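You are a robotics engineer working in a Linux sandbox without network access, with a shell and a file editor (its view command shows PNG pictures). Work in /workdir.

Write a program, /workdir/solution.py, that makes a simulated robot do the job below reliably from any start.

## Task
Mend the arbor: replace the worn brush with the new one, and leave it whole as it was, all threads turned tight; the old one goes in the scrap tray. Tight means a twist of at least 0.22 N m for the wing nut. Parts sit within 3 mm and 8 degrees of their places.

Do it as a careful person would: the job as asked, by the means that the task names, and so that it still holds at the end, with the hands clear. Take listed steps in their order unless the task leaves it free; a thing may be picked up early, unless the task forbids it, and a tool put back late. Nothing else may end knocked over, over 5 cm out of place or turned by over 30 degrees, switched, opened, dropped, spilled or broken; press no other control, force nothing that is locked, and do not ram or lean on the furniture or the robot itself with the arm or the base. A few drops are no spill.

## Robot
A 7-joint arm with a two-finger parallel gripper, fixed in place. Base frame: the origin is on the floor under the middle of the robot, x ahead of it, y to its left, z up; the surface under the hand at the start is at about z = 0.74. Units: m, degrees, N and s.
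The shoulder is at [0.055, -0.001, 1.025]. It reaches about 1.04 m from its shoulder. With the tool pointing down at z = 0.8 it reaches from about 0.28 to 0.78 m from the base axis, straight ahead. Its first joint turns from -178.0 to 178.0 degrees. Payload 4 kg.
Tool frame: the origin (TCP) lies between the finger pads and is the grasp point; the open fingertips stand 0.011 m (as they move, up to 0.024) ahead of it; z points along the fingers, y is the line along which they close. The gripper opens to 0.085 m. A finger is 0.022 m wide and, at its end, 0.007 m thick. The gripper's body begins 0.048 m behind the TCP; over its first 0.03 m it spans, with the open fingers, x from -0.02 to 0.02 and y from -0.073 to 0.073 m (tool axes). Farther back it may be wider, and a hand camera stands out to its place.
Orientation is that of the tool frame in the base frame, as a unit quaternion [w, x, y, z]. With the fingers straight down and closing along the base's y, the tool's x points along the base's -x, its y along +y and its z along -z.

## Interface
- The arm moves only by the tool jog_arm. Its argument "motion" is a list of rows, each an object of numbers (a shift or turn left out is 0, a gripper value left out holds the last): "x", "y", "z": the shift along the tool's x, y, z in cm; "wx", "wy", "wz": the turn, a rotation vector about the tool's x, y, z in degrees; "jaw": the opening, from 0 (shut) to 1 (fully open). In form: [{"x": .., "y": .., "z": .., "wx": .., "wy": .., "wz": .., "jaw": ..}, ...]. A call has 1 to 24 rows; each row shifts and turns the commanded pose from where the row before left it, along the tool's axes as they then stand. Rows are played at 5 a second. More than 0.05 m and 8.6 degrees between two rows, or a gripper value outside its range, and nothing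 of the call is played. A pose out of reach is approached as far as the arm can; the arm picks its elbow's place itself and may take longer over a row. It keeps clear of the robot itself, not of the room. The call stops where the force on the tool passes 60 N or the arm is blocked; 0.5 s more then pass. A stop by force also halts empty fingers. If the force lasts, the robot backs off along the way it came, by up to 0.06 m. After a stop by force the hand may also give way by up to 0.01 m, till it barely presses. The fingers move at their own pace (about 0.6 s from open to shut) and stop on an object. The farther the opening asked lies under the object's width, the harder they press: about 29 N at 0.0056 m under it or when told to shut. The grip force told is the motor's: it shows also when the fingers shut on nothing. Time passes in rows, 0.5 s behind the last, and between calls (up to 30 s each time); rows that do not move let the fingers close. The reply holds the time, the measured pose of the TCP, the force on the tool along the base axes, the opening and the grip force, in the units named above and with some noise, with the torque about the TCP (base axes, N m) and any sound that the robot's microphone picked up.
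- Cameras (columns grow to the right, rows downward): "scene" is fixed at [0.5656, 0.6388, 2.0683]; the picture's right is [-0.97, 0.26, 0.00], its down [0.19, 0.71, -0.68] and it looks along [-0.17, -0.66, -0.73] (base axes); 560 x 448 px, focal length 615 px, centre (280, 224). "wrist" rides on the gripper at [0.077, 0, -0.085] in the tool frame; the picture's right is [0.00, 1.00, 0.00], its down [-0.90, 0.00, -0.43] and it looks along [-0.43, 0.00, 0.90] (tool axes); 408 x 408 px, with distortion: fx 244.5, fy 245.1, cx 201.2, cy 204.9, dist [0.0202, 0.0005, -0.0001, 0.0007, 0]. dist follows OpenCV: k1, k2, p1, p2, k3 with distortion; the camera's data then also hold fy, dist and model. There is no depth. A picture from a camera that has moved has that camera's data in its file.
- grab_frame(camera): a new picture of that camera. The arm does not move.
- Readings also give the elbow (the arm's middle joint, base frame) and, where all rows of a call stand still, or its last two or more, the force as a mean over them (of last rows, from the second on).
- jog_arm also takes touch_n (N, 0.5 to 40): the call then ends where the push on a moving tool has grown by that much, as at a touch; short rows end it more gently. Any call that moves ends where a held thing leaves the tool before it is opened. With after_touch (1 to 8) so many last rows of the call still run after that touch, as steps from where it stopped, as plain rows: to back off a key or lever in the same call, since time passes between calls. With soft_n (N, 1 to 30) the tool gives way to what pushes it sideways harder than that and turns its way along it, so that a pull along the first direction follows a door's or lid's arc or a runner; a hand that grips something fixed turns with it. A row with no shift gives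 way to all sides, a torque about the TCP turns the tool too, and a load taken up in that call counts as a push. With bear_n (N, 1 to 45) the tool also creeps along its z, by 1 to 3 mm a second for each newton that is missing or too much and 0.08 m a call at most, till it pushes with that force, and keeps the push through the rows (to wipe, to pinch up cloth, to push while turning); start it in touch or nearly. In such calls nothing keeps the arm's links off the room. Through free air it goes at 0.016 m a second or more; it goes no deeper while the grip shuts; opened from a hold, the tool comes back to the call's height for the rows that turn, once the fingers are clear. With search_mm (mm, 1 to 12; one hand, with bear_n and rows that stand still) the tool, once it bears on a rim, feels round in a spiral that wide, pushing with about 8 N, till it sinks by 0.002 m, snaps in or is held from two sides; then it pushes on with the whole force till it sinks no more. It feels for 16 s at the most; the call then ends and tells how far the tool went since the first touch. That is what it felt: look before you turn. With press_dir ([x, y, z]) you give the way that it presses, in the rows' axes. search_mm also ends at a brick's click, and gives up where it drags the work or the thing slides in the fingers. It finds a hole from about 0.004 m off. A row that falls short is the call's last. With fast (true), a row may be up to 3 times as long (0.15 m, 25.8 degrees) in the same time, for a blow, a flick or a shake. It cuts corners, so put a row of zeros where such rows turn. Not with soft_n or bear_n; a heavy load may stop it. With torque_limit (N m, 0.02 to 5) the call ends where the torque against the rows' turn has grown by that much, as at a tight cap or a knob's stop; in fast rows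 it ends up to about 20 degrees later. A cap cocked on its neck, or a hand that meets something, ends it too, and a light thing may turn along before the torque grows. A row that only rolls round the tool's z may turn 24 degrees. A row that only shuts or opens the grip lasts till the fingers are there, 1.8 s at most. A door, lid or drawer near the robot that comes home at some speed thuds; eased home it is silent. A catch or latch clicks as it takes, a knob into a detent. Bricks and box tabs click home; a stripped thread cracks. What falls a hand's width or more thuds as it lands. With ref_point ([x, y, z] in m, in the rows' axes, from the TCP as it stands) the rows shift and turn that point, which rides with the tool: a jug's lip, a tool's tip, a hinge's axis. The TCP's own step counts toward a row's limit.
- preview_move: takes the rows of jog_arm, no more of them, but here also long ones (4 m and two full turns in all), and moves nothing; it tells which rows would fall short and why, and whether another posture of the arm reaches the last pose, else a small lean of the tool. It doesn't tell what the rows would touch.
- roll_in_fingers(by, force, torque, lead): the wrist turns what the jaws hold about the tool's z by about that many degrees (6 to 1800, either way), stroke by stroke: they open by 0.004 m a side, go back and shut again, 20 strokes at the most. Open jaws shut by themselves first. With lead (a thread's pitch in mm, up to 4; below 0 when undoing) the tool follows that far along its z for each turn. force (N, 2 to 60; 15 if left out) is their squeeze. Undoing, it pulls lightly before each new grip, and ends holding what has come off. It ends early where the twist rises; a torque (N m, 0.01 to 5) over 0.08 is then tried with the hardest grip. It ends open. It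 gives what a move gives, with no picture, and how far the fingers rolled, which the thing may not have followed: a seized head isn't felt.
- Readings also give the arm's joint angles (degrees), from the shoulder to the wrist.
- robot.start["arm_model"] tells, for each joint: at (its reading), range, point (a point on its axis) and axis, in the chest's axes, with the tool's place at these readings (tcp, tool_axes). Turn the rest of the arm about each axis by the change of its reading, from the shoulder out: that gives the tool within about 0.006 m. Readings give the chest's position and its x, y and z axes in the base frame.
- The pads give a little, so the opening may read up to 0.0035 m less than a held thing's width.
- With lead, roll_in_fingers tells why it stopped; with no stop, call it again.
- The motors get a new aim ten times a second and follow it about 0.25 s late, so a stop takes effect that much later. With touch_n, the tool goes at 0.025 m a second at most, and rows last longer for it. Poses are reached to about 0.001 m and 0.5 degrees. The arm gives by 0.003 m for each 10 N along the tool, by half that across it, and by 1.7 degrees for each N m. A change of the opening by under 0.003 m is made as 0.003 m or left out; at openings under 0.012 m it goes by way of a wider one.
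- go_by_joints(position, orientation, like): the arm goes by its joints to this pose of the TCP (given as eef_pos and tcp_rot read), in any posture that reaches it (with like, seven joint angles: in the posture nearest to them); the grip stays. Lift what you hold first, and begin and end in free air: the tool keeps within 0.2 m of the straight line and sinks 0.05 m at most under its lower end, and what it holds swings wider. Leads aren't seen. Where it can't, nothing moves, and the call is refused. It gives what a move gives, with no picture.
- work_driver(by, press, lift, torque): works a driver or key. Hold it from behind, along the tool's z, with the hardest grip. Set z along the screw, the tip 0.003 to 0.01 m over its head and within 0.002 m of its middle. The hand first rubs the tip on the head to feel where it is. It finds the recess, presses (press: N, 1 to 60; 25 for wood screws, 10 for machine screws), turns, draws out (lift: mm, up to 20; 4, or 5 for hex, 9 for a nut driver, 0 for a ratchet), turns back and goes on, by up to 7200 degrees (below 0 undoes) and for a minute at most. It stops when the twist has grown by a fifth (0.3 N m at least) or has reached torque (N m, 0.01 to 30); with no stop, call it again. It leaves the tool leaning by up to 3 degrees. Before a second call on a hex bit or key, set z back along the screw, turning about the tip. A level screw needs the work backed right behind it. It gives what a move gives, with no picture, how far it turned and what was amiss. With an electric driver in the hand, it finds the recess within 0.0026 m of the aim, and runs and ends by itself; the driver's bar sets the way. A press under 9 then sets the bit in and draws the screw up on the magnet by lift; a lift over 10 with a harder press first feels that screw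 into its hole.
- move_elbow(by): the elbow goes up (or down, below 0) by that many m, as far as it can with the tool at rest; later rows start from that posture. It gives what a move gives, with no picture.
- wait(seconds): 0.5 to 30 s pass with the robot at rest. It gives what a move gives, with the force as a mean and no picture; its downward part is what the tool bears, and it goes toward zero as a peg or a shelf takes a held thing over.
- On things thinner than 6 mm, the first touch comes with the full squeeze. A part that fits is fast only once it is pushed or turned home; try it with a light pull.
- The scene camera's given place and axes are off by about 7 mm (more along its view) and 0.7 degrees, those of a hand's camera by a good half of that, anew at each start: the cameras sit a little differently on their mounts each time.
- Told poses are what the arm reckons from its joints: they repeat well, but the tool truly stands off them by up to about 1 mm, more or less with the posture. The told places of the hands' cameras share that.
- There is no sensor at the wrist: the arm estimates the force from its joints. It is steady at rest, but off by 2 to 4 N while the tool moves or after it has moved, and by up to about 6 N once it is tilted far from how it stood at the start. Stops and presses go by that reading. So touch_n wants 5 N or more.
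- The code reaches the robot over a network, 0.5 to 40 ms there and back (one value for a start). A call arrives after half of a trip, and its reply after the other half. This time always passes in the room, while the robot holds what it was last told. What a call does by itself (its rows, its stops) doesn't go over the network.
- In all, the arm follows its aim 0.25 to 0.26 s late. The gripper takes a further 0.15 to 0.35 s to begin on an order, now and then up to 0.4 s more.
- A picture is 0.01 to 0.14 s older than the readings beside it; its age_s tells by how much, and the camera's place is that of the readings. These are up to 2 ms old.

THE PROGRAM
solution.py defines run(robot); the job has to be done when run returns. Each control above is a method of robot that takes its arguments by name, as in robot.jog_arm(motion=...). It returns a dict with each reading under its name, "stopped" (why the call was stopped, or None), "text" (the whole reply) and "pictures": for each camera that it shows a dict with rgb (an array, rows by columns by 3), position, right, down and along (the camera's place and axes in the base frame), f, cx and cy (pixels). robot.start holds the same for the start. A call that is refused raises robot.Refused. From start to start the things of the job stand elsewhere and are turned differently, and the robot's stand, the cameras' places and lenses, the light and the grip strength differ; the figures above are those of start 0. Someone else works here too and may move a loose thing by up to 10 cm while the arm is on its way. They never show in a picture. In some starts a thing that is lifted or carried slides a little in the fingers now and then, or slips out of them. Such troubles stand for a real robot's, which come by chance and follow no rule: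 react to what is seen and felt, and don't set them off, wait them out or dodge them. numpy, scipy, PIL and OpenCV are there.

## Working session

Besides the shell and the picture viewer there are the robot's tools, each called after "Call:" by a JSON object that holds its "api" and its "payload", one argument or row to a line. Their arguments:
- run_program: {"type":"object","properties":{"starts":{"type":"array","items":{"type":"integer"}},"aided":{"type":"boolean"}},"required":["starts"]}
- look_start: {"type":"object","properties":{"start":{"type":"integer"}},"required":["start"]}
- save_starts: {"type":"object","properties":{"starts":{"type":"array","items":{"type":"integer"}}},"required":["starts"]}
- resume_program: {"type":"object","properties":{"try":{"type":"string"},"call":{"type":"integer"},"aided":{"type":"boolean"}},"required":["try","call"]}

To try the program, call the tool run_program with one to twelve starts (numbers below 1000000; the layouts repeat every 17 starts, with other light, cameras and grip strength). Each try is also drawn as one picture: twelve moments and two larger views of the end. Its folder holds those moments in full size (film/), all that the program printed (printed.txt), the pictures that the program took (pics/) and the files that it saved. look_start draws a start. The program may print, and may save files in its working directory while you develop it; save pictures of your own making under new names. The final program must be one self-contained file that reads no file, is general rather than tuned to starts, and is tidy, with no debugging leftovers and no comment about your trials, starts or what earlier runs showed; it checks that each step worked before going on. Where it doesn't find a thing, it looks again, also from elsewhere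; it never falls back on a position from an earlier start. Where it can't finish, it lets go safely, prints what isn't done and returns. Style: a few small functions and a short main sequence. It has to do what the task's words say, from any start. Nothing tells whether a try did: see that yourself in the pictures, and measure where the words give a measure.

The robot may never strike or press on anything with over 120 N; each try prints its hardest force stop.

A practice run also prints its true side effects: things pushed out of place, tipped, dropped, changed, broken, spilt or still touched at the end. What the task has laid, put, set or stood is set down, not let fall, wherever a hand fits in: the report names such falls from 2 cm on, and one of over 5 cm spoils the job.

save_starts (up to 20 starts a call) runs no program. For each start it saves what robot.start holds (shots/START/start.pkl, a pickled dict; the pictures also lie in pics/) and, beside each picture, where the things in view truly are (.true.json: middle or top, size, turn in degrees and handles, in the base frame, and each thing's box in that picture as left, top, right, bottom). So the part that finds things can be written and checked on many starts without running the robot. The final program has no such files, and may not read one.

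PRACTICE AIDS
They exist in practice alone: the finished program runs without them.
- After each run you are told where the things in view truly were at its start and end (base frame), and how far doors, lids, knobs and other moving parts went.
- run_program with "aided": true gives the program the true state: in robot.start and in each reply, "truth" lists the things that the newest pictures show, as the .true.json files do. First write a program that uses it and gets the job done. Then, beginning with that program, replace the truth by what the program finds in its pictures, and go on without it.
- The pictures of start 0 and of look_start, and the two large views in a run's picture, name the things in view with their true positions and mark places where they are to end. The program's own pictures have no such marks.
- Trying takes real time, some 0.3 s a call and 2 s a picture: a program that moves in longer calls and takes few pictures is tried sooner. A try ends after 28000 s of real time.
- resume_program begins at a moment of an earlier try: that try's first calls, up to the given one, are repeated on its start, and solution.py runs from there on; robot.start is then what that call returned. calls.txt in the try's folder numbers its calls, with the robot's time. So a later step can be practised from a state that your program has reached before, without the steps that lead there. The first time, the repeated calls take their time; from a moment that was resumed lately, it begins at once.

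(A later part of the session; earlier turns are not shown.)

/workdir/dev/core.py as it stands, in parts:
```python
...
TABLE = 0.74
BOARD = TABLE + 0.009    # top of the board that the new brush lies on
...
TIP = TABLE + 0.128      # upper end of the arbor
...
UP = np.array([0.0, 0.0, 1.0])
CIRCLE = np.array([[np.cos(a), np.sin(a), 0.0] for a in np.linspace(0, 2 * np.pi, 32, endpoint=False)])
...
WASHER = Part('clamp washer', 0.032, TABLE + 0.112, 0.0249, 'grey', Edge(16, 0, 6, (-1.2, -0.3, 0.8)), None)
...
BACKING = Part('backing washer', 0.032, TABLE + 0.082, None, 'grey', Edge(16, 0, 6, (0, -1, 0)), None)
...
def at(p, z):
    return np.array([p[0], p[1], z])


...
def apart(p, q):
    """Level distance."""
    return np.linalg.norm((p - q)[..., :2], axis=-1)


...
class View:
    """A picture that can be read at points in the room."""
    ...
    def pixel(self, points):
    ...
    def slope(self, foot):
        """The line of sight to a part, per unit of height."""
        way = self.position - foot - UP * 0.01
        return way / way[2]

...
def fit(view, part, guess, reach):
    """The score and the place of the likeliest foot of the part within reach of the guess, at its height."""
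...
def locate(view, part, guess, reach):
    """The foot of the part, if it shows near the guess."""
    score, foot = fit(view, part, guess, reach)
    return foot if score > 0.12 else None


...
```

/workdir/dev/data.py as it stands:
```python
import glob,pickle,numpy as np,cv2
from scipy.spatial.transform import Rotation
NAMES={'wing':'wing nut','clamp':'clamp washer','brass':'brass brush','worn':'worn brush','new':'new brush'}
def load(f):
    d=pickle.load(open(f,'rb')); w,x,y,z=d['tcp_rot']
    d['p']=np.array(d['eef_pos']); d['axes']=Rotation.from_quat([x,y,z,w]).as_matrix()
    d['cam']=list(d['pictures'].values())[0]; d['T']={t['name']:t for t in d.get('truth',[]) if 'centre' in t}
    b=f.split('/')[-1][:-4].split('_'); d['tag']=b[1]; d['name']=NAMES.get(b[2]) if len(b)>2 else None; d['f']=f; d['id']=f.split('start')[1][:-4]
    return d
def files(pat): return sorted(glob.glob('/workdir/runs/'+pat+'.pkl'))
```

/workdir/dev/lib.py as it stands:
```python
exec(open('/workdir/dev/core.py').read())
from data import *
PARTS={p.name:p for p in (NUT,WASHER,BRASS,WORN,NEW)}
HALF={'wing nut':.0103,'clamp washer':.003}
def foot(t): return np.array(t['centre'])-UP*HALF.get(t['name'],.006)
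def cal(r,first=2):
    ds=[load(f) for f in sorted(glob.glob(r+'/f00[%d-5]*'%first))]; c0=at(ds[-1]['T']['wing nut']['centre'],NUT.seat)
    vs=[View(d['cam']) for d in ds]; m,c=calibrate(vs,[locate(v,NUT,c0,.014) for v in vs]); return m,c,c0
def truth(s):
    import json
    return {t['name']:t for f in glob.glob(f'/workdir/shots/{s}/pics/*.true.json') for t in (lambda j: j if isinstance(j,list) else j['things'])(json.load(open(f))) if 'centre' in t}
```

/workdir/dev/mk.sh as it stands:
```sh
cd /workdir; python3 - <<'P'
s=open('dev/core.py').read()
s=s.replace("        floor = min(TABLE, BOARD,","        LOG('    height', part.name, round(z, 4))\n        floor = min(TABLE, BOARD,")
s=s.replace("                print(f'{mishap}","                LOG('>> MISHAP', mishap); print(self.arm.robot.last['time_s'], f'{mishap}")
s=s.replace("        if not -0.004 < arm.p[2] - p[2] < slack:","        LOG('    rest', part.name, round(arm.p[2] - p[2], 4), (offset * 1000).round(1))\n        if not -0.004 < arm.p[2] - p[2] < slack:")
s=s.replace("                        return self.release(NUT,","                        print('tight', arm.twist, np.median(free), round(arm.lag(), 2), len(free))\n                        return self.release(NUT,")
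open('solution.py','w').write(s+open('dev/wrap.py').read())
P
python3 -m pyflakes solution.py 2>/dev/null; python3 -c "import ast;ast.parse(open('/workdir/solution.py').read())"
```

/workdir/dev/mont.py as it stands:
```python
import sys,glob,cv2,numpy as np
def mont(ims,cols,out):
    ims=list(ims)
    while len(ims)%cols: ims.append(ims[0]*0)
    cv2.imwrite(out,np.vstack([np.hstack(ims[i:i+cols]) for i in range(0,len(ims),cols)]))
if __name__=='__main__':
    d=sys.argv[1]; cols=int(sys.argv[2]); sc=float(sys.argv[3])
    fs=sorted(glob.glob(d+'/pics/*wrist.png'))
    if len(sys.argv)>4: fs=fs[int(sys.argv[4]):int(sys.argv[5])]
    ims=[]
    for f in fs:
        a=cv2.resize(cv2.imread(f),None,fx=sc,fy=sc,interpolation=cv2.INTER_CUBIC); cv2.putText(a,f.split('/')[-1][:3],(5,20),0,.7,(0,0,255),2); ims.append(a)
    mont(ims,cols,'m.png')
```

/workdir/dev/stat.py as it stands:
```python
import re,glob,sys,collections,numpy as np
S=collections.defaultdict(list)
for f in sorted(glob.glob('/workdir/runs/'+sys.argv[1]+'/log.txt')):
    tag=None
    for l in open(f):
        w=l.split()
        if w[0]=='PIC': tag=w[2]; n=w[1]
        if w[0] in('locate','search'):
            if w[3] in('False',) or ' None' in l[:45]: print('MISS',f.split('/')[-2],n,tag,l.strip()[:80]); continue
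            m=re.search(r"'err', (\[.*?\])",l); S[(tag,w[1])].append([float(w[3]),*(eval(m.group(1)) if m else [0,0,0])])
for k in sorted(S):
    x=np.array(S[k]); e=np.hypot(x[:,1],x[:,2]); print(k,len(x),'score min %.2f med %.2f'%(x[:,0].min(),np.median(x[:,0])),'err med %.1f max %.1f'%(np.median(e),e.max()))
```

```bash
cd /workdir/dev; cat > t12.py <<'P'
from lib import *
import sys
from multiprocessing import Pool
cv2.setNumThreads(1)
which=[PARTS.get(n,BACKING) for n in sys.argv[2].split(',')]
def job(r):
    out=[]
    for f in sorted(glob.glob(r+'/f0*.pkl'))[6:]:
        d=load(f); v=View(d['cam'],d['mount'])
        if d['tag'] not in ('survey','sight'): continue
        for p in which:
            n=p.name
            if p is BACKING:
                if not(d['tag']=='sight' and 'backing' in f): continue
                t=at(load(sorted(glob.glob(r+'/f005*'))[0])['T']['wing nut']['centre'],p.seat); hs=[p.seat]
            else:
                t=foot(d['T'][n]) if n in d['T'] else None; hs=[TABLE,BOARD,TABLE+.03,TABLE+.06,p.seat,TIP-.012]
            for z in hs:
                s,x=fit(v,p,at(v.position,z),.8*(v.position[2]-z))
                right=t is not None and apart(x+v.slope(x)*(t[2]-z),t)<.006
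                out.append((n,d['id'],d['tag'],z,float(s),right,t is not None and abs(t[2]-z)<.003,x))
    return out
R=sum(Pool(2).map(job,sorted(glob.glob('/workdir/runs/'+sys.argv[1]))),[])
for n in sorted({r[0] for r in R}):
    F=sorted([(round(r[4],2),r[1],round(float(r[3]),3),r[7][:2].round(2).tolist()) for r in R if r[0]==n and not r[5]],reverse=True)
    print(n,'FALSE',F[:8])
    for tag in sorted({r[2] for r in R}):
        for hi in 0,1:
            S=np.array([r[4] for r in R if r[0]==n and r[5] and r[6] and r[2]==tag and (r[3]>.815)==hi])
            if len(S): print(' ',tag,'^' if hi else '_',len(S),'%.2f/%.2f'%(S.min(),np.median(S)),end=';')
    print()
P
time python3 t12.py '015_*' 'clamp washer,worn brush,backing'
```

```text
backing washer FALSE []
  sight ^ 6 0.53/0.55;
clamp washer FALSE [(0.41, '4/f035_sight_new', 0.8, [0.27, -0.39]), (0.33, '4/f008_sight_new', 0.74, [0.28, -0.4]), (0.31, '22/f029_sight_worn', 0.852, [0.66, -0.09]), (0.3, '22/f029_sight_worn', 0.856, [0.66, -0.09]), (0.29, '4/f013_survey_wing', 0.74, [0.28, -0.4]), (0.29, '4/f008_sight_new', 0.749, [0.28, -0.4]), (0.29, '22/f035_sight_new', 0.852, [0.61, -0.11]), (0.29, '22/f024_sight_brass', 0.852, [0.66, -0.09])]
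  sight _ 31 0.45/0.58;  sight ^ 36 0.36/0.93;  survey _ 29 0.40/0.49;  survey ^ 24 0.32/0.47;
worn brush FALSE [(0.42, '4/f050_survey_clamp', 0.8, [0.21, -0.6]), (0.41, '4/f034_survey_new', 0.8, [0.21, -0.6]), (0.27, '4/f050_survey_clamp', 0.828, [0.21, -0.58]), (0.25, '4/f034_survey_new', 0.828, [0.21, -0.58]), (0.25, '2/f029_sight_worn', 0.74, [0.2, -0.35]), (0.21, '4/f028_survey_worn', 0.749, [0.28, -0.4]), (0.21, '4/f028_survey_worn', 0.74, [0.28, -0.4]), (0.21, '22/f029_sight_worn', 0.77, [0.73, -0.04])]
  sight ^ 6 0.51/0.57;  survey ^ 6 0.35/0.44;
real	0m59.566s
user	1m53.345s
sys	0m3.562s
```

```bash
cd /workdir/dev; cat > t13.py <<'P'
from lib import *
import sys
ims=[]
for a in sys.argv[1:]:
    rid,x,y,z=a.split(',')
    d=load(glob.glob('/workdir/runs/'+rid+'*')[0]); v=View(d['cam'],d['mount'])
    im=cv2.resize(d['cam']['rgb'][...,::-1],None,fx=1.5,fy=1.5,interpolation=cv2.INTER_CUBIC)
    u=v.pixel(np.array([float(x),float(y),float(z)]))*1.5
    cv2.circle(im,(int(u[0]),int(u[1])),45,(255,0,255),1); ims.append(im)
cv2.imwrite('/workdir/m.png',np.hstack(ims))
P
python3 t13.py 015_start4/f035,.27,-.39,.8 015_start4/f050,.21,-.6,.8 015_start22/f029,.66,-.09,.852
```

```text
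(no output)
```

View /workdir/m.png

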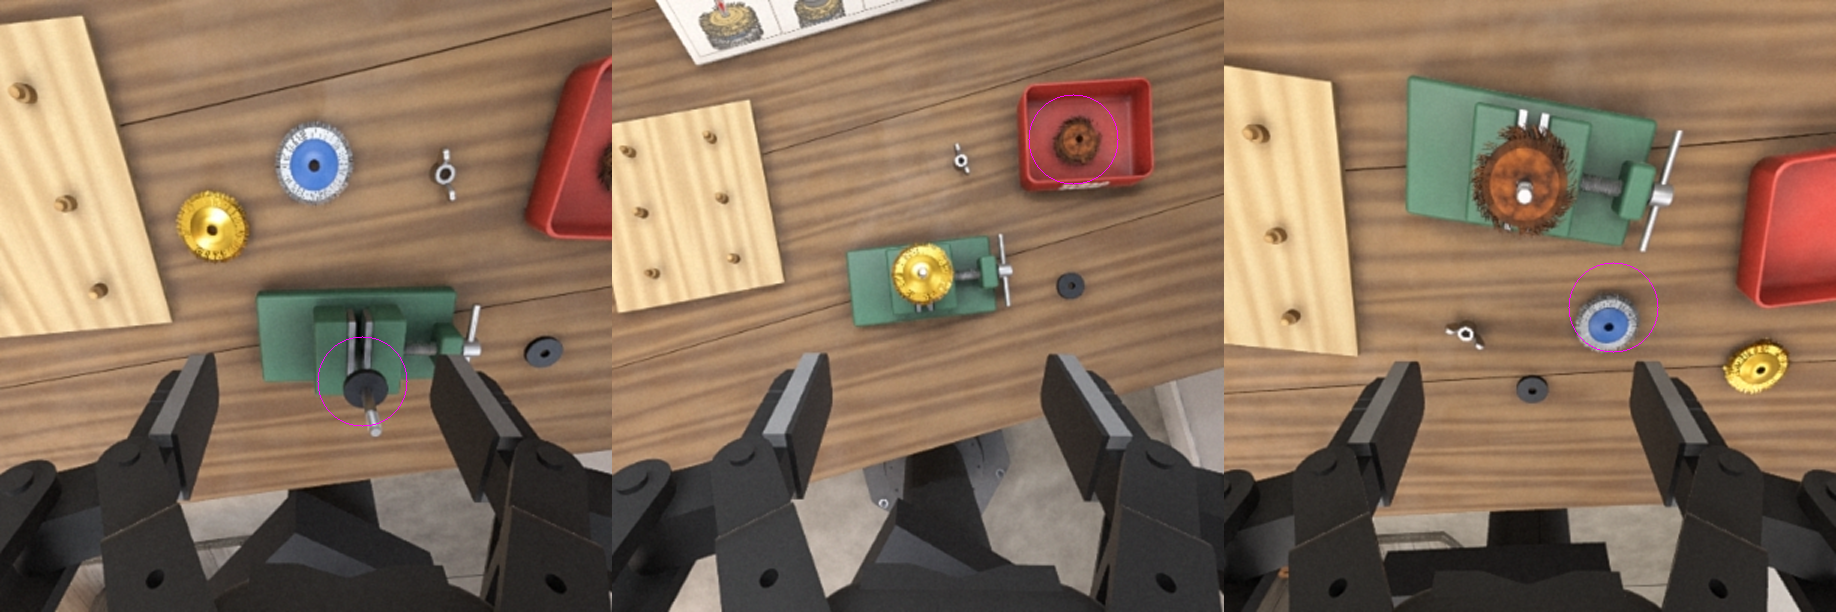

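```bash
cd /workdir; sh dev/mk.sh; grep -c LOG solution.py
```

```text
9
```

Call:
{"api": "run_program", "payload": {
  "starts": [8,10,11,17,18,20,23,26],
  "aided": true
}}

```text
start 8: the program ran to its end; ended at 663 s after 415 calls; force stops 0; side effects: none; picture: runs/017_start8/film.png
truly, at the start (base frame, m): arbor vise middle [0.43, -0.413, 0.804], turned -121.0 degrees; new brush middle [0.625, -0.245, 0.755], turned 127.0 degrees; brass brush middle [0.435, -0.406, 0.846], turned -121.0 degrees; clamp washer middle [0.435, -0.406, 0.855], turned -121.0 degrees; wing nut middle [0.435, -0.406, 0.868], turned -121.0 degrees; worn brush middle [0.435, -0.406, 0.834], turned -121.0 degrees; scrap tray top [0.251, -0.536, 0.744], turned -137.0 degrees
truly, at the end (base frame, m): arbor vise middle [0.431, -0.413, 0.804], turned -120.0 degrees; new brush middle [0.435, -0.406, 0.834], turned 104.0 degrees; brass brush middle [0.434, -0.406, 0.846], turned -128.0 degrees; clamp washer middle [0.435, -0.406, 0.855], turned -121.0 degrees; wing nut middle [0.435, -0.406, 0.868], turned 2.0 degrees; worn brush middle [0.252, -0.536, 0.75], turned -118.0 degrees; scrap tray top [0.251, -0.536, 0.744], turned -137.0 degrees; scrap tray middle [0.251, -0.536, 0.757], turned -137.0 degrees; leaflet middle [0.614, -0.654, 0.873], turned -135.0 degrees; peg board middle [0.67, -0.261, 0.752], turned -141.0 degrees
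tight 0.56 -0.18 1.6 13
The new brush is on the arbor, the wing nut is tight and the worn brush is in the scrap tray.
time 662.8 mount [-0.6   1.95  0.35 -0.06  0.15  0.08]

start 10: the program ran to its end; ended at 641 s after 413 calls; force stops 0; side effects: none; picture: runs/017_start10/film.png
truly, at the start (base frame, m): arbor vise middle [0.482, -0.406, 0.804], turned -91.0 degrees; new brush middle [0.704, -0.272, 0.755], turned 141.0 degrees; brass brush middle [0.482, -0.398, 0.846], turned -91.0 degrees; clamp washer middle [0.482, -0.398, 0.855], turned -91.0 degrees; wing nut middle [0.482, -0.398, 0.868], turned -91.0 degrees; worn brush middle [0.482, -0.398, 0.834], turned -91.0 degrees; scrap tray top [0.321, -0.603, 0.744], turned -131.0 degrees
truly, at the end (base frame, m): arbor vise middle [0.482, -0.406, 0.804], turned -91.0 degrees; new brush middle [0.482, -0.398, 0.834], turned 155.0 degrees; brass brush middle [0.482, -0.399, 0.846], turned -56.0 degrees; clamp washer middle [0.482, -0.399, 0.855], turned -148.0 degrees; wing nut middle [0.482, -0.398, 0.868], turned 2.0 degrees; worn brush middle [0.32, -0.603, 0.75], turned -89.0 degrees; scrap tray top [0.321, -0.603, 0.744], turned -131.0 degrees; leaflet middle [0.615, -0.7, 0.873], turned -125.0 degrees; scrap tray middle [0.321, -0.603, 0.757], turned -131.0 degrees; peg board middle [0.743, -0.27, 0.752], turned -130.0 degrees
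tight 0.8 0.0 2.07 13
The new brush is on the arbor, the wing nut is tight and the worn brush is in the scrap tray.
time 641.0 mount [-0.49 -0.02 -2.35  0.09  0.1   0.05]

start 11: the program ran to its end; ended at 658 s after 411 calls; force stops 0; side effects: none; picture: runs/017_start11/film.png
truly, at the start (base frame, m): arbor vise middle [0.436, -0.432, 0.804], turned -110.0 degrees; new brush middle [0.533, -0.248, 0.755], turned 121.0 degrees; brass brush middle [0.439, -0.425, 0.846], turned -110.0 degrees; clamp washer middle [0.439, -0.425, 0.855], turned -110.0 degrees; wing nut middle [0.439, -0.425, 0.868], turned -110.0 degrees; worn brush middle [0.439, -0.425, 0.834], turned -110.0 degrees; scrap tray top [0.266, -0.548, 0.744], turned -141.0 degrees; peg board middle [0.604, -0.235, 0.752], turned -144.0 degrees
truly, at the end (base frame, m): arbor vise middle [0.436, -0.432, 0.804], turned -110.0 degrees; new brush middle [0.44, -0.425, 0.834], turned 150.0 degrees; brass brush middle [0.44, -0.425, 0.846], turned -109.0 degrees; clamp washer middle [0.44, -0.425, 0.855], turned -150.0 degrees; wing nut middle [0.439, -0.425, 0.868], turned 4.0 degrees; worn brush middle [0.266, -0.549, 0.75], turned -113.0 degrees; scrap tray top [0.266, -0.548, 0.744], turned -141.0 degrees; leaflet middle [0.602, -0.592, 0.873], turned -137.0 degrees; scrap tray middle [0.266, -0.548, 0.757], turned -141.0 degrees; peg board middle [0.604, -0.235, 0.752], turned -144.0 degrees
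tight 0.72 0.02 1.87 13
The new brush is on the arbor, the wing nut is tight and the worn brush is in the scrap tray.
time 658.1 mount [ 1.    0.99 -7.87  0.1   0.05  0.01]

start 17: the program ran to its end; ended at 646 s after 419 calls; force stops 0; side effects: none; picture: runs/017_start17/film.png
truly, at the start (base frame, m): arbor vise middle [0.399, -0.517, 0.804], turned -98.0 degrees; new brush middle [0.515, -0.287, 0.755], turned -153.0 degrees; brass brush middle [0.4, -0.509, 0.846], turned -98.0 degrees; clamp washer middle [0.4, -0.509, 0.855], turned -98.0 degrees; wing nut middle [0.4, -0.509, 0.868], turned -98.0 degrees; worn brush middle [0.4, -0.509, 0.834], turned -98.0 degrees; scrap tray top [0.144, -0.613, 0.744], turned -150.0 degrees; peg board middle [0.529, -0.328, 0.752], turned -139.0 degrees
truly, at the end (base frame, m): arbor vise middle [0.399, -0.517, 0.804], turned -98.0 degrees; new brush middle [0.4, -0.509, 0.834], turned 138.0 degrees; brass brush middle [0.4, -0.51, 0.846], turned -94.0 degrees; clamp washer middle [0.4, -0.51, 0.855], turned -91.0 degrees; wing nut middle [0.4, -0.509, 0.868], turned -8.0 degrees; worn brush middle [0.144, -0.612, 0.75], turned -102.0 degrees; scrap tray top [0.144, -0.613, 0.744], turned -150.0 degrees; leaflet middle [0.542, -0.662, 0.873], turned -135.0 degrees; peg board middle [0.529, -0.328, 0.752], turned -139.0 degrees; scrap tray middle [0.144, -0.613, 0.757], turned -150.0 degrees
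464.0 the wing nut has moved; 7 attempts left
tight 0.58 -0.09 1.52 12
The new brush is on the arbor, the wing nut is tight and the worn brush is in the scrap tray.
time 646.5 mount [ 0.04  2.85 -0.08 -0.07  0.14  0.06]

start 18: the program ran to its end; ended at 660 s after 425 calls; force stops 0; side effects: none; picture: runs/017_start18/film.png
truly, at the start (base frame, m): arbor vise middle [0.393, -0.533, 0.804], turned -160.0 degrees; new brush middle [0.387, -0.31, 0.755], turned 11.0 degrees; brass brush middle [0.4, -0.53, 0.846], turned -160.0 degrees; clamp washer middle [0.4, -0.53, 0.855], turned -160.0 degrees; wing nut middle [0.4, -0.53, 0.868], turned -160.0 degrees; worn brush middle [0.4, -0.53, 0.834], turned -160.0 degrees; scrap tray top [0.156, -0.645, 0.744], turned -150.0 degrees; peg board middle [0.519, -0.331, 0.752], turned -141.0 degrees; leaflet middle [0.611, -0.589, 0.873], turned -135.0 degrees
truly, at the end (base frame, m): arbor vise middle [0.393, -0.533, 0.804], turned -160.0 degrees; new brush middle [0.4, -0.53, 0.834], turned 78.0 degrees; brass brush middle [0.4, -0.53, 0.846], turned -90.0 degrees; clamp washer middle [0.4, -0.53, 0.855], turned -155.0 degrees; wing nut middle [0.4, -0.53, 0.868], turned 19.0 degrees; worn brush middle [0.156, -0.645, 0.75], turned -163.0 degrees; scrap tray top [0.156, -0.645, 0.744], turned -150.0 degrees; leaflet middle [0.611, -0.589, 0.873], turned -135.0 degrees; peg board middle [0.519, -0.331, 0.752], turned -141.0 degrees; scrap tray middle [0.156, -0.645, 0.757], turned -150.0 degrees
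432.5 the clamp washer has moved; 7 attempts left
tight 0.87 0.17 1.67 12
The new brush is on the arbor, the wing nut is tight and the worn brush is in the scrap tray.
time 659.8 mount [-2.69 -1.47 -1.04  0.04  0.18  0.1 ]

start 20: the program ran to its end; ended at 642 s after 413 calls; force stops 0; side effects: none; picture: runs/017_start20/film.png
truly, at the start (base frame, m): arbor vise middle [0.255, -0.451, 0.804], turned -127.0 degrees; new brush middle [0.46, -0.326, 0.755], turned 102.0 degrees; brass brush middle [0.26, -0.445, 0.846], turned -127.0 degrees; clamp washer middle [0.26, -0.445, 0.855], turned -127.0 degrees; wing nut middle [0.26, -0.445, 0.868], turned -127.0 degrees; worn brush middle [0.26, -0.445, 0.834], turned -127.0 degrees; scrap tray top [0.114, -0.611, 0.744], turned -120.0 degrees
truly, at the end (base frame, m): arbor vise middle [0.255, -0.452, 0.804], turned -127.0 degrees; new brush middle [0.26, -0.445, 0.834], turned 172.0 degrees; brass brush middle [0.26, -0.445, 0.846], turned -137.0 degrees; clamp washer middle [0.26, -0.445, 0.855], turned -129.0 degrees; wing nut middle [0.26, -0.445, 0.868], turned -11.0 degrees; worn brush middle [0.113, -0.611, 0.75], turned -91.0 degrees; scrap tray top [0.114, -0.611, 0.744], turned -120.0 degrees; scrap tray middle [0.114, -0.611, 0.757], turned -120.0 degrees; leaflet middle [0.497, -0.677, 0.873], turned -134.0 degrees; peg board middle [0.496, -0.349, 0.752], turned -131.0 degrees
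242.7 a finger met something beside the clamp washer; 7 attempts left
tight 0.68 0.07500000000000001 1.21 12
The new brush is on the arbor, the wing nut is tight and the worn brush is in the scrap tray.
time 642.2 mount [ 2.94  0.04  3.92 -0.06 -0.31 -0.14]

start 23: the program ran to its end; ended at 638 s after 412 calls; force stops 0; side effects: none; picture: runs/017_start23/film.png
truly, at the start (base frame, m): arbor vise middle [0.575, -0.037, 0.804], turned -67.0 degrees; new brush middle [0.508, 0.2, 0.755], turned -42.0 degrees; brass brush middle [0.572, -0.03, 0.846], turned -67.0 degrees; clamp washer middle [0.572, -0.03, 0.855], turned -67.0 degrees; wing nut middle [0.572, -0.03, 0.868], turned -67.0 degrees; worn brush middle [0.572, -0.03, 0.834], turned -67.0 degrees; scrap tray top [0.479, -0.257, 0.744], turned -59.0 degrees; scrap tray middle [0.479, -0.257, 0.757], turned -59.0 degrees; leaflet middle [0.787, -0.144, 0.873], turned -89.0 degrees
truly, at the end (base frame, m): arbor vise middle [0.575, -0.037, 0.804], turned -67.0 degrees; new brush middle [0.571, -0.03, 0.834], turned -138.0 degrees; brass brush middle [0.571, -0.03, 0.846], turned -27.0 degrees; clamp washer middle [0.571, -0.03, 0.855], turned -67.0 degrees; wing nut middle [0.572, -0.03, 0.868], turned 71.0 degrees; worn brush middle [0.478, -0.256, 0.75], turned -33.0 degrees; scrap tray top [0.479, -0.257, 0.744], turned -59.0 degrees; leaflet middle [0.787, -0.144, 0.873], turned -89.0 degrees; peg board middle [0.547, 0.2, 0.752], turned -94.0 degrees; scrap tray middle [0.479, -0.257, 0.757], turned -59.0 degrees
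tight 0.83 0.0 2.05 13
The new brush is on the arbor, the wing nut is tight and the worn brush is in the scrap tray.
time 638.2 mount [-1.72  0.18 -0.14 -0.01  0.13  0.08]

start 26: the program ran to its end; ended at 662 s after 415 calls; force stops 0; side effects: none; picture: runs/017_start26/film.png
truly, at the start (base frame, m): arbor vise middle [0.408, -0.539, 0.804], turned -146.0 degrees; new brush middle [0.601, -0.397, 0.755], turned -158.0 degrees; brass brush middle [0.415, -0.534, 0.846], turned -146.0 degrees; clamp washer middle [0.415, -0.534, 0.855], turned -146.0 degrees; wing nut middle [0.415, -0.534, 0.868], turned -146.0 degrees; worn brush middle [0.415, -0.534, 0.834], turned -146.0 degrees; scrap tray top [0.264, -0.746, 0.744], turned -107.0 degrees
truly, at the end (base frame, m): arbor vise middle [0.408, -0.539, 0.804], turned -146.0 degrees; new brush middle [0.415, -0.535, 0.834], turned -109.0 degrees; brass brush middle [0.415, -0.535, 0.846], turned -163.0 degrees; clamp washer middle [0.415, -0.535, 0.855], turned -74.0 degrees; wing nut middle [0.415, -0.535, 0.868], turned -154.0 degrees; worn brush middle [0.263, -0.751, 0.75], turned -109.0 degrees; scrap tray top [0.264, -0.746, 0.744], turned -107.0 degrees; peg board middle [0.632, -0.443, 0.752], turned -134.0 degrees; scrap tray middle [0.264, -0.746, 0.757], turned -107.0 degrees; leaflet middle [0.691, -0.721, 0.873], turned -132.0 degrees
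tight 0.72 0.05 1.53 13
The new brush is on the arbor, the wing nut is tight and the worn brush is in the scrap tray.
time 661.9 mount [ 2.31 -0.04 -2.53  0.07  0.1   0.02]
```

```bash
cd /workdir; python3 dev/stat.py '017*'; for s in 17 18 20; do echo == $s; grep -n -B14 -A16 MISHAP runs/017_start$s/log.txt | cut -c1-210; done
```

```text
MISS 017_start10 7 sight search new brush False None
MISS 017_start17 7 sight search new brush False None
MISS 017_start17 57 approach locate wing nut 0.00 None off None
MISS 017_start18 7 sight search new brush False None
MISS 017_start18 50 approach locate clamp washer 0.00 None off None
MISS 017_start20 7 sight search new brush False None
MISS 017_start23 7 sight search new brush False None
MISS 017_start26 7 sight search new brush False None
MISS 017_start8 7 sight search new brush False None
('approach', 'brass') 16 score min 0.62 med 0.85 err med 1.0 max 1.7
('approach', 'clamp') 17 score min 0.52 med 0.66 err med 1.2 max 2.9
('approach', 'new') 16 score min 0.55 med 0.88 err med 1.0 max 10.4
('approach', 'wing') 24 score min 0.48 med 0.70 err med 0.9 max 3.7
('approach', 'worn') 8 score min 0.63 med 0.69 err med 1.0 max 1.4
('find_arbor', 'clamp') 8 score min 0.27 med 0.39 err med 2.1 max 4.3
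('find_arbor', 'wing') 40 score min 0.47 med 0.58 err med 2.3 max 4.7
('put_on_arbor', 'brass') 8 score min 0.74 med 0.84 err med 1.0 max 3.1
('put_on_arbor', 'clamp') 8 score min 0.37 med 0.48 err med 1.1 max 1.7
('put_on_arbor', 'new') 8 score min 0.84 med 0.86 err med 0.9 max 2.1
('put_on_arbor', 'wing') 8 score min 0.65 med 0.73 err med 0.8 max 1.9
('release', 'brass') 16 score min 0.67 med 0.82 err med 0.9 max 1.7
('release', 'clamp') 16 score min 0.52 med 0.66 err med 1.0 max 2.5
('release', 'new') 16 score min 0.54 med 0.76 err med 1.1 max 1.7
('release', 'wing') 24 score min 0.48 med 0.74 err med 0.9 max 1.4
('release', 'worn') 8 score min 0.74 med 0.87 err med 1.1 max 1.5
('sight', 'backing') 8 score min 0.50 med 0.55 err med 0.0 max 0.0
('sight', 'brass') 24 score min 0.72 med 0.81 err med 1.0 max 2.1
('sight', 'clamp') 27 score min 0.49 med 0.93 err med 1.1 max 2.2
('sight', 'new') 32 score min 0.47 med 0.68 err med 1.1 max 13.3
('sight', 'wing') 26 score min 0.57 med 0.66 err med 1.1 max 2.1
('sight', 'worn') 8 score min 0.56 med 0.61 err med 1.0 max 1.6
('straddle', 'brass') 16 score min 0.71 med 0.88 err med 1.1 max 2.0
('straddle', 'clamp') 16 score min 0.43 med 0.58 err med 1.0 max 2.2
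('straddle', 'new') 16 score min 0.84 med 0.93 err med 1.2 max 1.9
('straddle', 'wing') 24 score min 0.47 med 0.61 err med 1.0 max 1.7
('straddle', 'worn') 8 score min 0.69 med 0.74 err med 1.0 max 1.8
== 17
306-447.8 release clamp [0.3993, -0.5085, 0.8764] F [-0.9, -0.1, 0.1] Tz -0.11 w 0.0456 j7 4.9   
307-448.7 release clamp [0.3995, -0.5088, 0.9227] F [-1.1, 0.2, 0.2] Tz -0.22 w 0.0456 j7 4.5   
308-  PIC 54 release clamp
309-    locate clamp washer 0.81 ([0.4007, -0.5083, 0.852], 'err', [0.7, 0.7, -0.0], 'tilt', 0, 'yaw', -91.0) off [-0.4, 0.4, 0.0]
310-450.4 survey wing [0.3996, -0.5085, 0.9246] F [-1.0, 0.4, -0.3] Tz -0.2 w 0.0456 j7 4.5   
311-452.4 survey wing [0.3277, -0.401, 1.0798] F [-1.1, -0.5, -1.3] Tz 0.08 w 0.0456 j7 3.3   
312-  PIC 55 survey wing
313-455.3 sight wing [0.2307, -0.4579, 0.9544] F [-1.4, 1.0, -0.2] Tz -0.17 w 0.0456 j7 8.0   
314-  PIC 56 sight wing
315-    search wing nut 0.81 ([0.2502, -0.5043, 0.74], 'err', [1.2, 0.7, 0.3], 'tilt', 0, 'yaw', -91.0)
316-457.6 approach wing [0.2505, -0.5043, 0.9249] F [-1.1, 0.4, -0.3] Tz 0.03 w 0.0536 j7 -10.9   
317-462.9 approach wing [0.2503, -0.5042, 0.81] F [-0.2, -1.1, 0.7] Tz -0.03 w 0.0536 j7 -8.5 ['touch_n']  
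318-  PIC 57 approach wing
319-    locate wing nut 0.00 None off None
320:>> MISHAP the wing nut has moved
321-465.3 let_go wing [0.25, -0.5048, 0.9261] F [-0.4, -0.7, -0.9] Tz -0.26 w 0.0536 j7 -11.1   
322-466.4 sight wing [0.2319, -0.4575, 0.9554] F [1.4, 0.7, -0.3] Tz -0.21 w 0.0536 j7 8.5   
323-  PIC 58 sight wing
324-    search wing nut 0.79 ([0.3072, -0.4459, 0.749], 'err', [-0.8, -1.9, 9.3], 'tilt', 0, 'yaw', -91.0)
325-468.7 sight wing [0.2822, -0.4016, 0.9553] F [-0.6, -0.8, -1.0] Tz -0.18 w 0.0536 j7 6.6   
326-  PIC 59 sight wing
327-    search wing nut 0.81 ([0.309, -0.4439, 0.749], 'err', [1.0, 0.1, 9.3], 'tilt', 0, 'yaw', -91.0)
328-471.3 approach wing [0.3097, -0.4438, 0.9246] F [-1.1, -0.2, -0.2] Tz -0.22 w 0.0536 j7 -20.8   
329-476.2 approach wing [0.3087, -0.4437, 0.8187] F [-1.2, -0.1, -0.2] Tz 0.03 w 0.0536 j7 -18.7 ['touch_n']  
330-  PIC 60 approach wing
331-    locate wing nut 0.97 ([0.3088, -0.4476, 0.749], 'err', [0.8, -3.6, 9.3], 'tilt', 0, 'yaw', -91.0) off [-0.2, -3.7, 0.0]
332-    height wing nut 0.74
333-478.0 straddle wing [0.3084, -0.4431, 0.7911] F [-0.9, -0.2, -0.3] Tz -0.03 w 0.0536 j7 -17.9   
334-481.1 straddle wing [0.3085, -0.4431, 0.7661] F [0.3, -0.2, -0.6] Tz 0.02 w 0.0536 j7 -17.2 ['touch_n']  
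335-  PIC 61 straddle wing
336-    locate wing nut 0.95 ([0.309, -0.4428, 0.74], 'err', [1.0, 1.2, 0.3], 'tilt', 0, 'yaw', -91.0) off [0.0, 0.4, 0.0]
== 18
282-415.5 release brass [0.3998, -0.5304, 0.8618] F [0.0, 0.8, -0.3] Tz 0.1 w 0.0713 j7 3.0   
283-416.4 release brass [0.3993, -0.529, 0.9096] F [1.2, 0.0, 0.1] Tz 0.18 w 0.0713 j7 2.8   
284-  PIC 47 release brass
285-    locate brass brush 0.70 ([0.4002, -0.5297, 0.84], 'err', [0.2, 1.3, -0.0], 'tilt', 0, 'yaw', -90.0) off [0.5, -0.1, 0.0]
286-418.3 survey clamp [0.3992, -0.53, 0.9248] F [1.1, 0.0, -0.6] Tz 0.1 w 0.0713 j7 2.9   
287-420.2 survey clamp [0.3285, -0.4201, 1.0798] F [2.2, 0.9, 0.5] Tz -0.05 w 0.0713 j7 2.8   
288-  PIC 48 survey clamp
289-423.0 sight clamp [0.3254, -0.3466, 0.9549] F [-0.6, 0.4, 0.7] Tz 0.14 w 0.0713 j7 2.3   
290-  PIC 49 sight clamp
291-    search clamp washer 0.60 ([0.3551, -0.3855, 0.74], 'err', [-0.9, 0.5, -0.0], 'tilt', 0, 'yaw', 155.0)
292-426.4 approach clamp [0.3556, -0.3854, 0.9248] F [0.1, 0.8, 1.2] Tz 0.18 w 0.0452 j7 -51.0   
293-431.5 approach clamp [0.3554, -0.3849, 0.8101] F [-0.1, -0.1, 1.4] Tz 0.14 w 0.0452 j7 -47.5 ['touch_n']  
294-  PIC 50 approach clamp
295-    locate clamp washer 0.00 None off None
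296:>> MISHAP the clamp washer has moved
297-433.8 let_go clamp [0.3549, -0.3856, 0.9253] F [0.6, -0.7, 1.7] Tz 0.05 w 0.0452 j7 -50.2   
298-435.9 sight clamp [0.3237, -0.3456, 0.9548] F [1.3, 0.7, 0.5] Tz 0.19 w 0.0452 j7 2.2   
299-  PIC 51 sight clamp
300-    search clamp washer 0.56 ([0.2594, -0.3606, 0.74], 'err', [0.4, 1.4, -0.0], 'tilt', 0, 'yaw', 153.0)
301-438.6 sight clamp [0.2346, -0.3169, 0.9546] F [1.6, 0.7, 0.7] Tz 0.02 w 0.0452 j7 3.3   
302-  PIC 52 sight clamp
303-    search clamp washer 0.62 ([0.2583, -0.361, 0.74], 'err', [-0.7, 1.0, -0.0], 'tilt', 0, 'yaw', 153.0)
304-441.8 approach clamp [0.2583, -0.3615, 0.9242] F [-0.6, 0.1, 0.3] Tz 0.21 w 0.0452 j7 -41.3   
305-447.1 approach clamp [0.2587, -0.3611, 0.8094] F [0.3, 0.4, 0.8] Tz 0.11 w 0.0452 j7 -37.5 ['touch_n']  
306-  PIC 53 approach clamp
307-    locate clamp washer 0.56 ([0.2586, -0.3602, 0.74], 'err', [-0.4, 1.8, -0.0], 'tilt', 0, 'yaw', 153.0) off [0.3, 0.8, 0.0]
308-    height clamp washer 0.7417
309-448.8 straddle clamp [0.2583, -0.3602, 0.7896] F [0.9, 0.7, -0.3] Tz 0.14 w 0.0452 j7 -36.7   
310-451.9 straddle clamp [0.2587, -0.3603, 0.7644] F [-0.1, -0.1, 0.9] Tz 0.02 w 0.0452 j7 -35.5 ['touch_n']  
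311-  PIC 54 straddle clamp
312-    locate clamp washer 0.43 ([0.2585, -0.3605, 0.74], 'err', [-0.5, 1.5, -0.0], 'tilt', 0, 'yaw', 153.0) off [-0.1, -0.3, 0.0]
== 20
135-    locate wing nut 0.82 ([0.1594, -0.3332, 0.74], 'err', [-0.6, -1.2, 0.3], 'tilt', 0, 'yaw', -93.0) off [-0.5, 0.9, 0.0]
136-230.3 survey clamp [0.1602, -0.3345, 0.9257] F [0.6, -0.1, -1.4] Tz -0.01 w 0.0527 j7 -11.2   
137-232.2 survey clamp [0.2221, -0.3635, 1.0798] F [0.6, -0.2, -1.0] Tz -0.06 w 0.0527 j7 -1.2   
138-  PIC 18 survey clamp
139-234.9 sight clamp [0.2384, -0.4003, 0.9542] F [0.4, -0.2, -0.5] Tz 0.13 w 0.0527 j7 8.6   
140-  PIC 19 sight clamp
141-    search clamp washer 1.00 ([0.2597, -0.4458, 0.852], 'err', [-0.3, -0.8, -0.0], 'tilt', 0, 'yaw', -127.0)
142-237.1 approach clamp [0.2597, -0.446, 0.925] F [0.7, -0.4, -2.2] Tz 0.1 w 0.0447 j7 8.9   
143-237.8 approach clamp [0.2598, -0.4457, 0.9221] F [1.0, -0.8, -2.5] Tz -0.01 w 0.0447 j7 9.0 ['touch_n']  
144-  PIC 20 approach clamp
145-    locate clamp washer 0.63 ([0.2607, -0.4478, 0.852], 'err', [0.7, -2.8, -0.0], 'tilt', 0, 'yaw', -127.0) off [1.0, -2.0, 0.0]
146-    height clamp washer 0.846
147-239.6 straddle clamp [0.2599, -0.4463, 0.8959] F [0.2, 0.0, -1.7] Tz 0.11 w 0.0447 j7 9.6   
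148-242.7 straddle clamp [0.2603, -0.4461, 0.8732] F [0.6, -0.3, 2.9] Tz 0.14 w 0.0447 j7 10.1 ['touch_n']  
149:>> MISHAP a finger met something beside the clamp washer
150-243.6 let_go clamp [0.2597, -0.4459, 0.9251] F [0.9, -0.2, -0.8] Tz 0.0 w 0.0447 j7 9.1   
151-244.7 sight clamp [0.2389, -0.4002, 0.9553] F [-0.1, 1.2, -1.3] Tz -0.01 w 0.0447 j7 8.0   
152-  PIC 21 sight clamp
153-    search clamp washer 1.04 ([0.2596, -0.4449, 0.846], 'err', [-0.4, 0.1, -6.0], 'tilt', 0, 'yaw', -127.0)
154-246.8 approach clamp [0.2594, -0.4453, 0.9248] F [-0.1, -1.2, -1.6] Tz 0.04 w 0.0447 j7 9.1   
155-247.8 approach clamp [0.2597, -0.4443, 0.9159] F [-0.4, 0.1, -1.3] Tz -0.06 w 0.0447 j7 9.3 ['touch_n']  
156-  PIC 22 approach clamp
157-    locate clamp washer 0.89 ([0.2587, -0.4433, 0.846], 'err', [-1.3, 1.7, -6.0], 'tilt', 0, 'yaw', -127.0) off [-0.9, 1.6, 0.0]
158-    height clamp washer 0.8506
159-249.5 straddle clamp [0.2597, -0.4458, 0.902] F [0.2, 0.8, -1.5] Tz 0.05 w 0.0447 j7 9.6   
160-252.6 straddle clamp [0.2597, -0.4463, 0.8773] F [0.4, 0.5, -0.8] Tz 0.02 w 0.0447 j7 10.3 ['touch_n']  
161-  PIC 23 straddle clamp
162-    locate clamp washer 0.64 ([0.2607, -0.4471, 0.852], 'err', [0.7, -2.1, -0.0], 'tilt', 0, 'yaw', -127.0) off [0.8, -1.0, 0.0]
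163-255.3 squeeze clamp [0.2602, -0.4461, 0.8775] F [1.0, 0.4, -0.5] Tz 0.03 w 0.0319 j7 10.4   
164-257.8 pick clamp [0.2602, -0.4463, 0.922] F [0.0, -1.3, -0.5] Tz 0.02 w 0.0319 j7 9.3 ['touch_n']  
165-258.5 pick clamp [0.2598, -0.4459, 0.9251] F [0.1, -1.1, -0.6] Tz -0.08 w 0.0319 j7 9.3   
```

View /workdir/runs/017_start20/film.png

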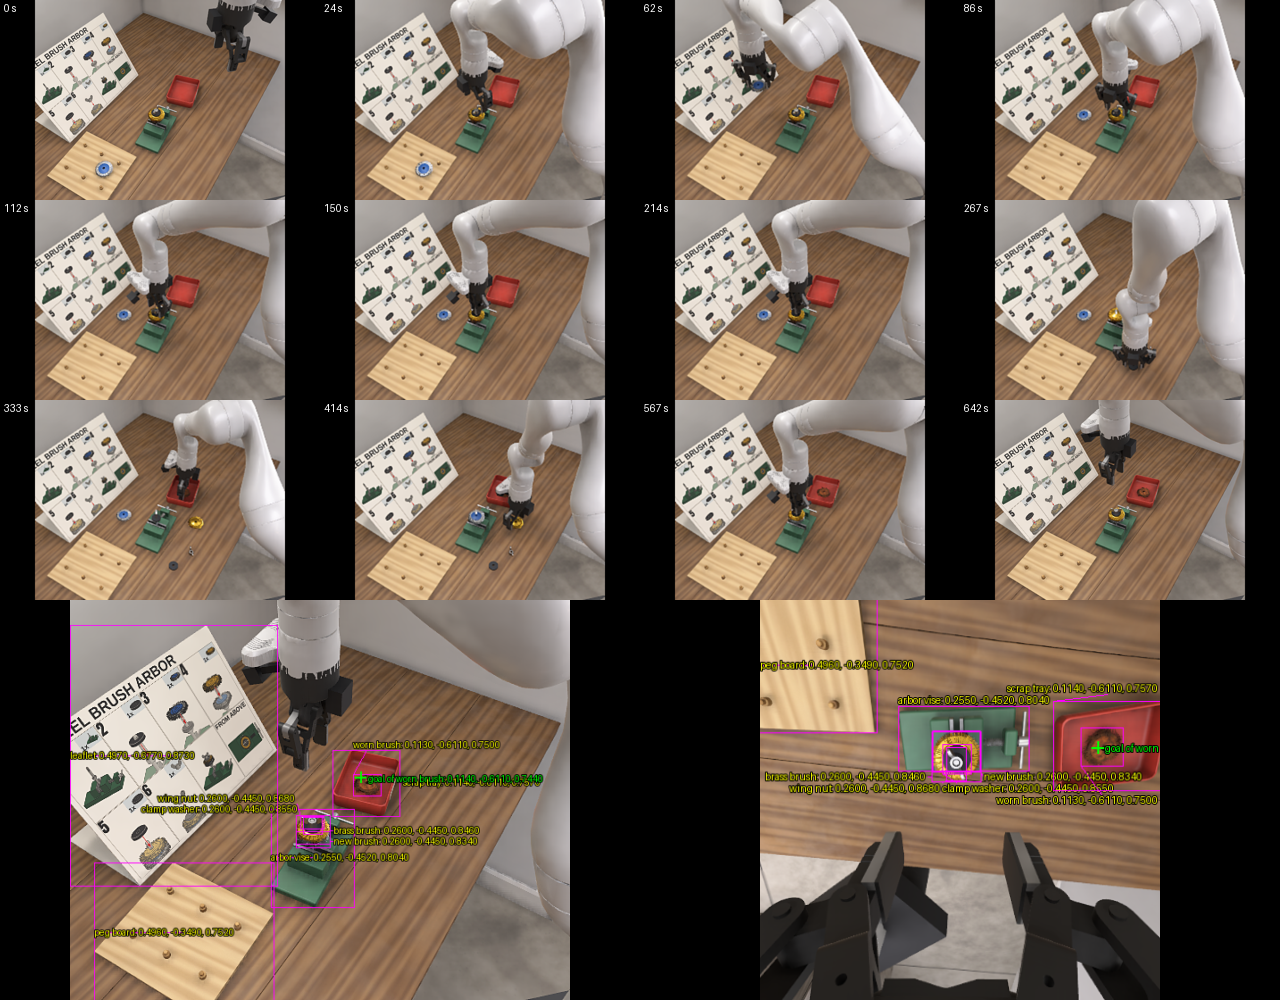

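```bash
cd /workdir; grep -h "height" runs/017_*/log.txt | awk '{print $2,$4}' | sort | awk '{a[$1]=a[$1]" "$2} END{for(k in a)print k,a[k]}'; echo; grep -h "rest" runs/017_*/log.txt | sort; cat dev/show.py
```

```text
new  0.7386 0.7388 0.7389 0.7389 0.7394 0.7402 0.7407 0.7407 0.7479 0.7483 0.7485 0.749 0.7495 0.7495 0.7499 0.7501
wing  0.7383 0.7391 0.7392 0.7398 0.74 0.7405 0.7408 0.7416 0.8571 0.8574 0.8577 0.858 0.8582 0.8582 0.8586 0.8586 0.8636 0.864 0.8646 0.8647 0.8648 0.8652 0.8655 0.8659
worn  0.8264 0.8264 0.8267 0.8269 0.8275 0.8276 0.8278 0.8287
clamp  0.7384 0.74 0.7402 0.7406 0.7409 0.7417 0.7418 0.7421 0.846 0.8461 0.8506 0.8519 0.852 0.8522 0.8524 0.8536 0.8538
brass  0.738 0.7385 0.739 0.7393 0.7396 0.74 0.7405 0.741 0.8341 0.8397 0.8397 0.84 0.8402 0.8404 0.8407 0.841

    rest brass brush -0.0 [ 0.1  0.8 21.8]
    rest brass brush -0.0003 [-0.8 -0.2 21.6]
    rest brass brush -0.0006 [-1.7  1.1 21.9]
    rest brass brush -0.0008 [ 0.   0.  21.6]
    rest brass brush 0.0002 [ 1.3 -1.3 21.8]
    rest brass brush 0.0002 [-0.  -0.4 21.6]
    rest brass brush 0.0006 [ 0.2  0.6 21.7]
    rest brass brush 0.0016 [ 2.5  0.6 21.3]
    rest clamp washer -0.0004 [ 0.9 -1.3 24.8]
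    rest clamp washer -0.0008 [-1.2 -0.2 25.3]
    rest clamp washer 0.0001 [-0.2 -0.  24.8]
    rest clamp washer 0.0003 [ 0.4 -0.2 24.8]
    rest clamp washer 0.0003 [ 2.   1.  24.8]
    rest clamp washer 0.0005 [ 1.7 -0.7 24.1]
    rest clamp washer 0.0007 [-0.3  0.9 24.8]
    rest clamp washer 0.0009 [ 0.9  0.9 23.7]
    rest new brush -0.0003 [ 0.4 -0.6 21.6]
    rest new brush -0.0005 [ 1.4 -1.3 21.5]
    rest new brush -0.0015 [-1.3  0.8 21.8]
    rest new brush 0.0 [-1.   0.5 21.2]
    rest new brush 0.0001 [ 0.  1. 21.]
    rest new brush 0.0002 [ 0.6 -0.3 21.5]
    rest new brush 0.0004 [ 0.7  0.  21.5]
    rest new brush 0.0004 [-0.  0. 21.]
    rest wing nut -0.0 [-0.2 -0.1 26.3]
    rest wing nut -0.0001 [-0.8 -0.1 26. ]
    rest wing nut -0.0002 [-1.6  1.2 26.6]
    rest wing nut -0.0007 [-0.4 -0.3 26.9]
    rest wing nut 0.0005 [-0.9  0.9 26.9]
    rest wing nut 0.0006 [-0.1 -0.3 26.4]
    rest wing nut 0.0008 [ 0.4 -0.9 25.7]
    rest wing nut 0.0008 [ 0.6  0.7 25.8]
import sys,glob,pickle,cv2,numpy as np
from mont import mont
cols=int(sys.argv[1]); sc=float(sys.argv[2]); ims=[]
for pat in sys.argv[3:]:
    for f in sorted(glob.glob('/workdir/runs/'+pat+'.pkl')):
        d=pickle.load(open(f,'rb'))
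        if 'wrist' not in d['pictures']: continue
        a=cv2.resize(d['pictures']['wrist']['rgb'][...,::-1],None,fx=sc,fy=sc,interpolation=cv2.INTER_CUBIC)
        cv2.putText(a,f.split('start')[1][:-4],(5,15),0,.5,(255,0,0),2); ims.append(a)
mont(ims,cols,'/workdir/m.png'); print(len(ims))
```

```bash
cd /workdir/dev; cat > t14.py <<'P'
from lib import *
from mont import mont
ims=[]
for f in sorted(glob.glob('/workdir/runs/01[57]_*/f0*_approach_clamp.pkl')):
    d=load(f); v=View(d['cam'],d['mount']); t=foot(d['T']['clamp washer'])
    if t[2]<.8: continue
    x=locate(v,WASHER,t,.012); c=v.pixel(t+UP*.003); S=4; R=50
    M=np.float32([[S,0,-(c[0]-R)*S],[0,S,-(c[1]-R)*S]])
    im=cv2.warpAffine(d['cam']['rgb'][...,::-1],M,(2*R*S,2*R*S),flags=cv2.INTER_CUBIC)
    h=np.where(CIRCLE@(v.position-x)>0,0,.006)[:,None]*UP
    for u in v.pixel(x+CIRCLE*.016+h): cv2.circle(im,(int((u[0]-c[0]+R)*S),int((u[1]-c[1]+R)*S)),1,(255,0,255),-1)
    cv2.putText(im,d['id'][:7]+str(((x-t)*1000).round(1)),(2,14),0,.5,(255,255,255),1); ims.append(im)
mont(ims[:15],5,'/workdir/m.png')
P
python3 t14.py
```

```text
(no output)
```

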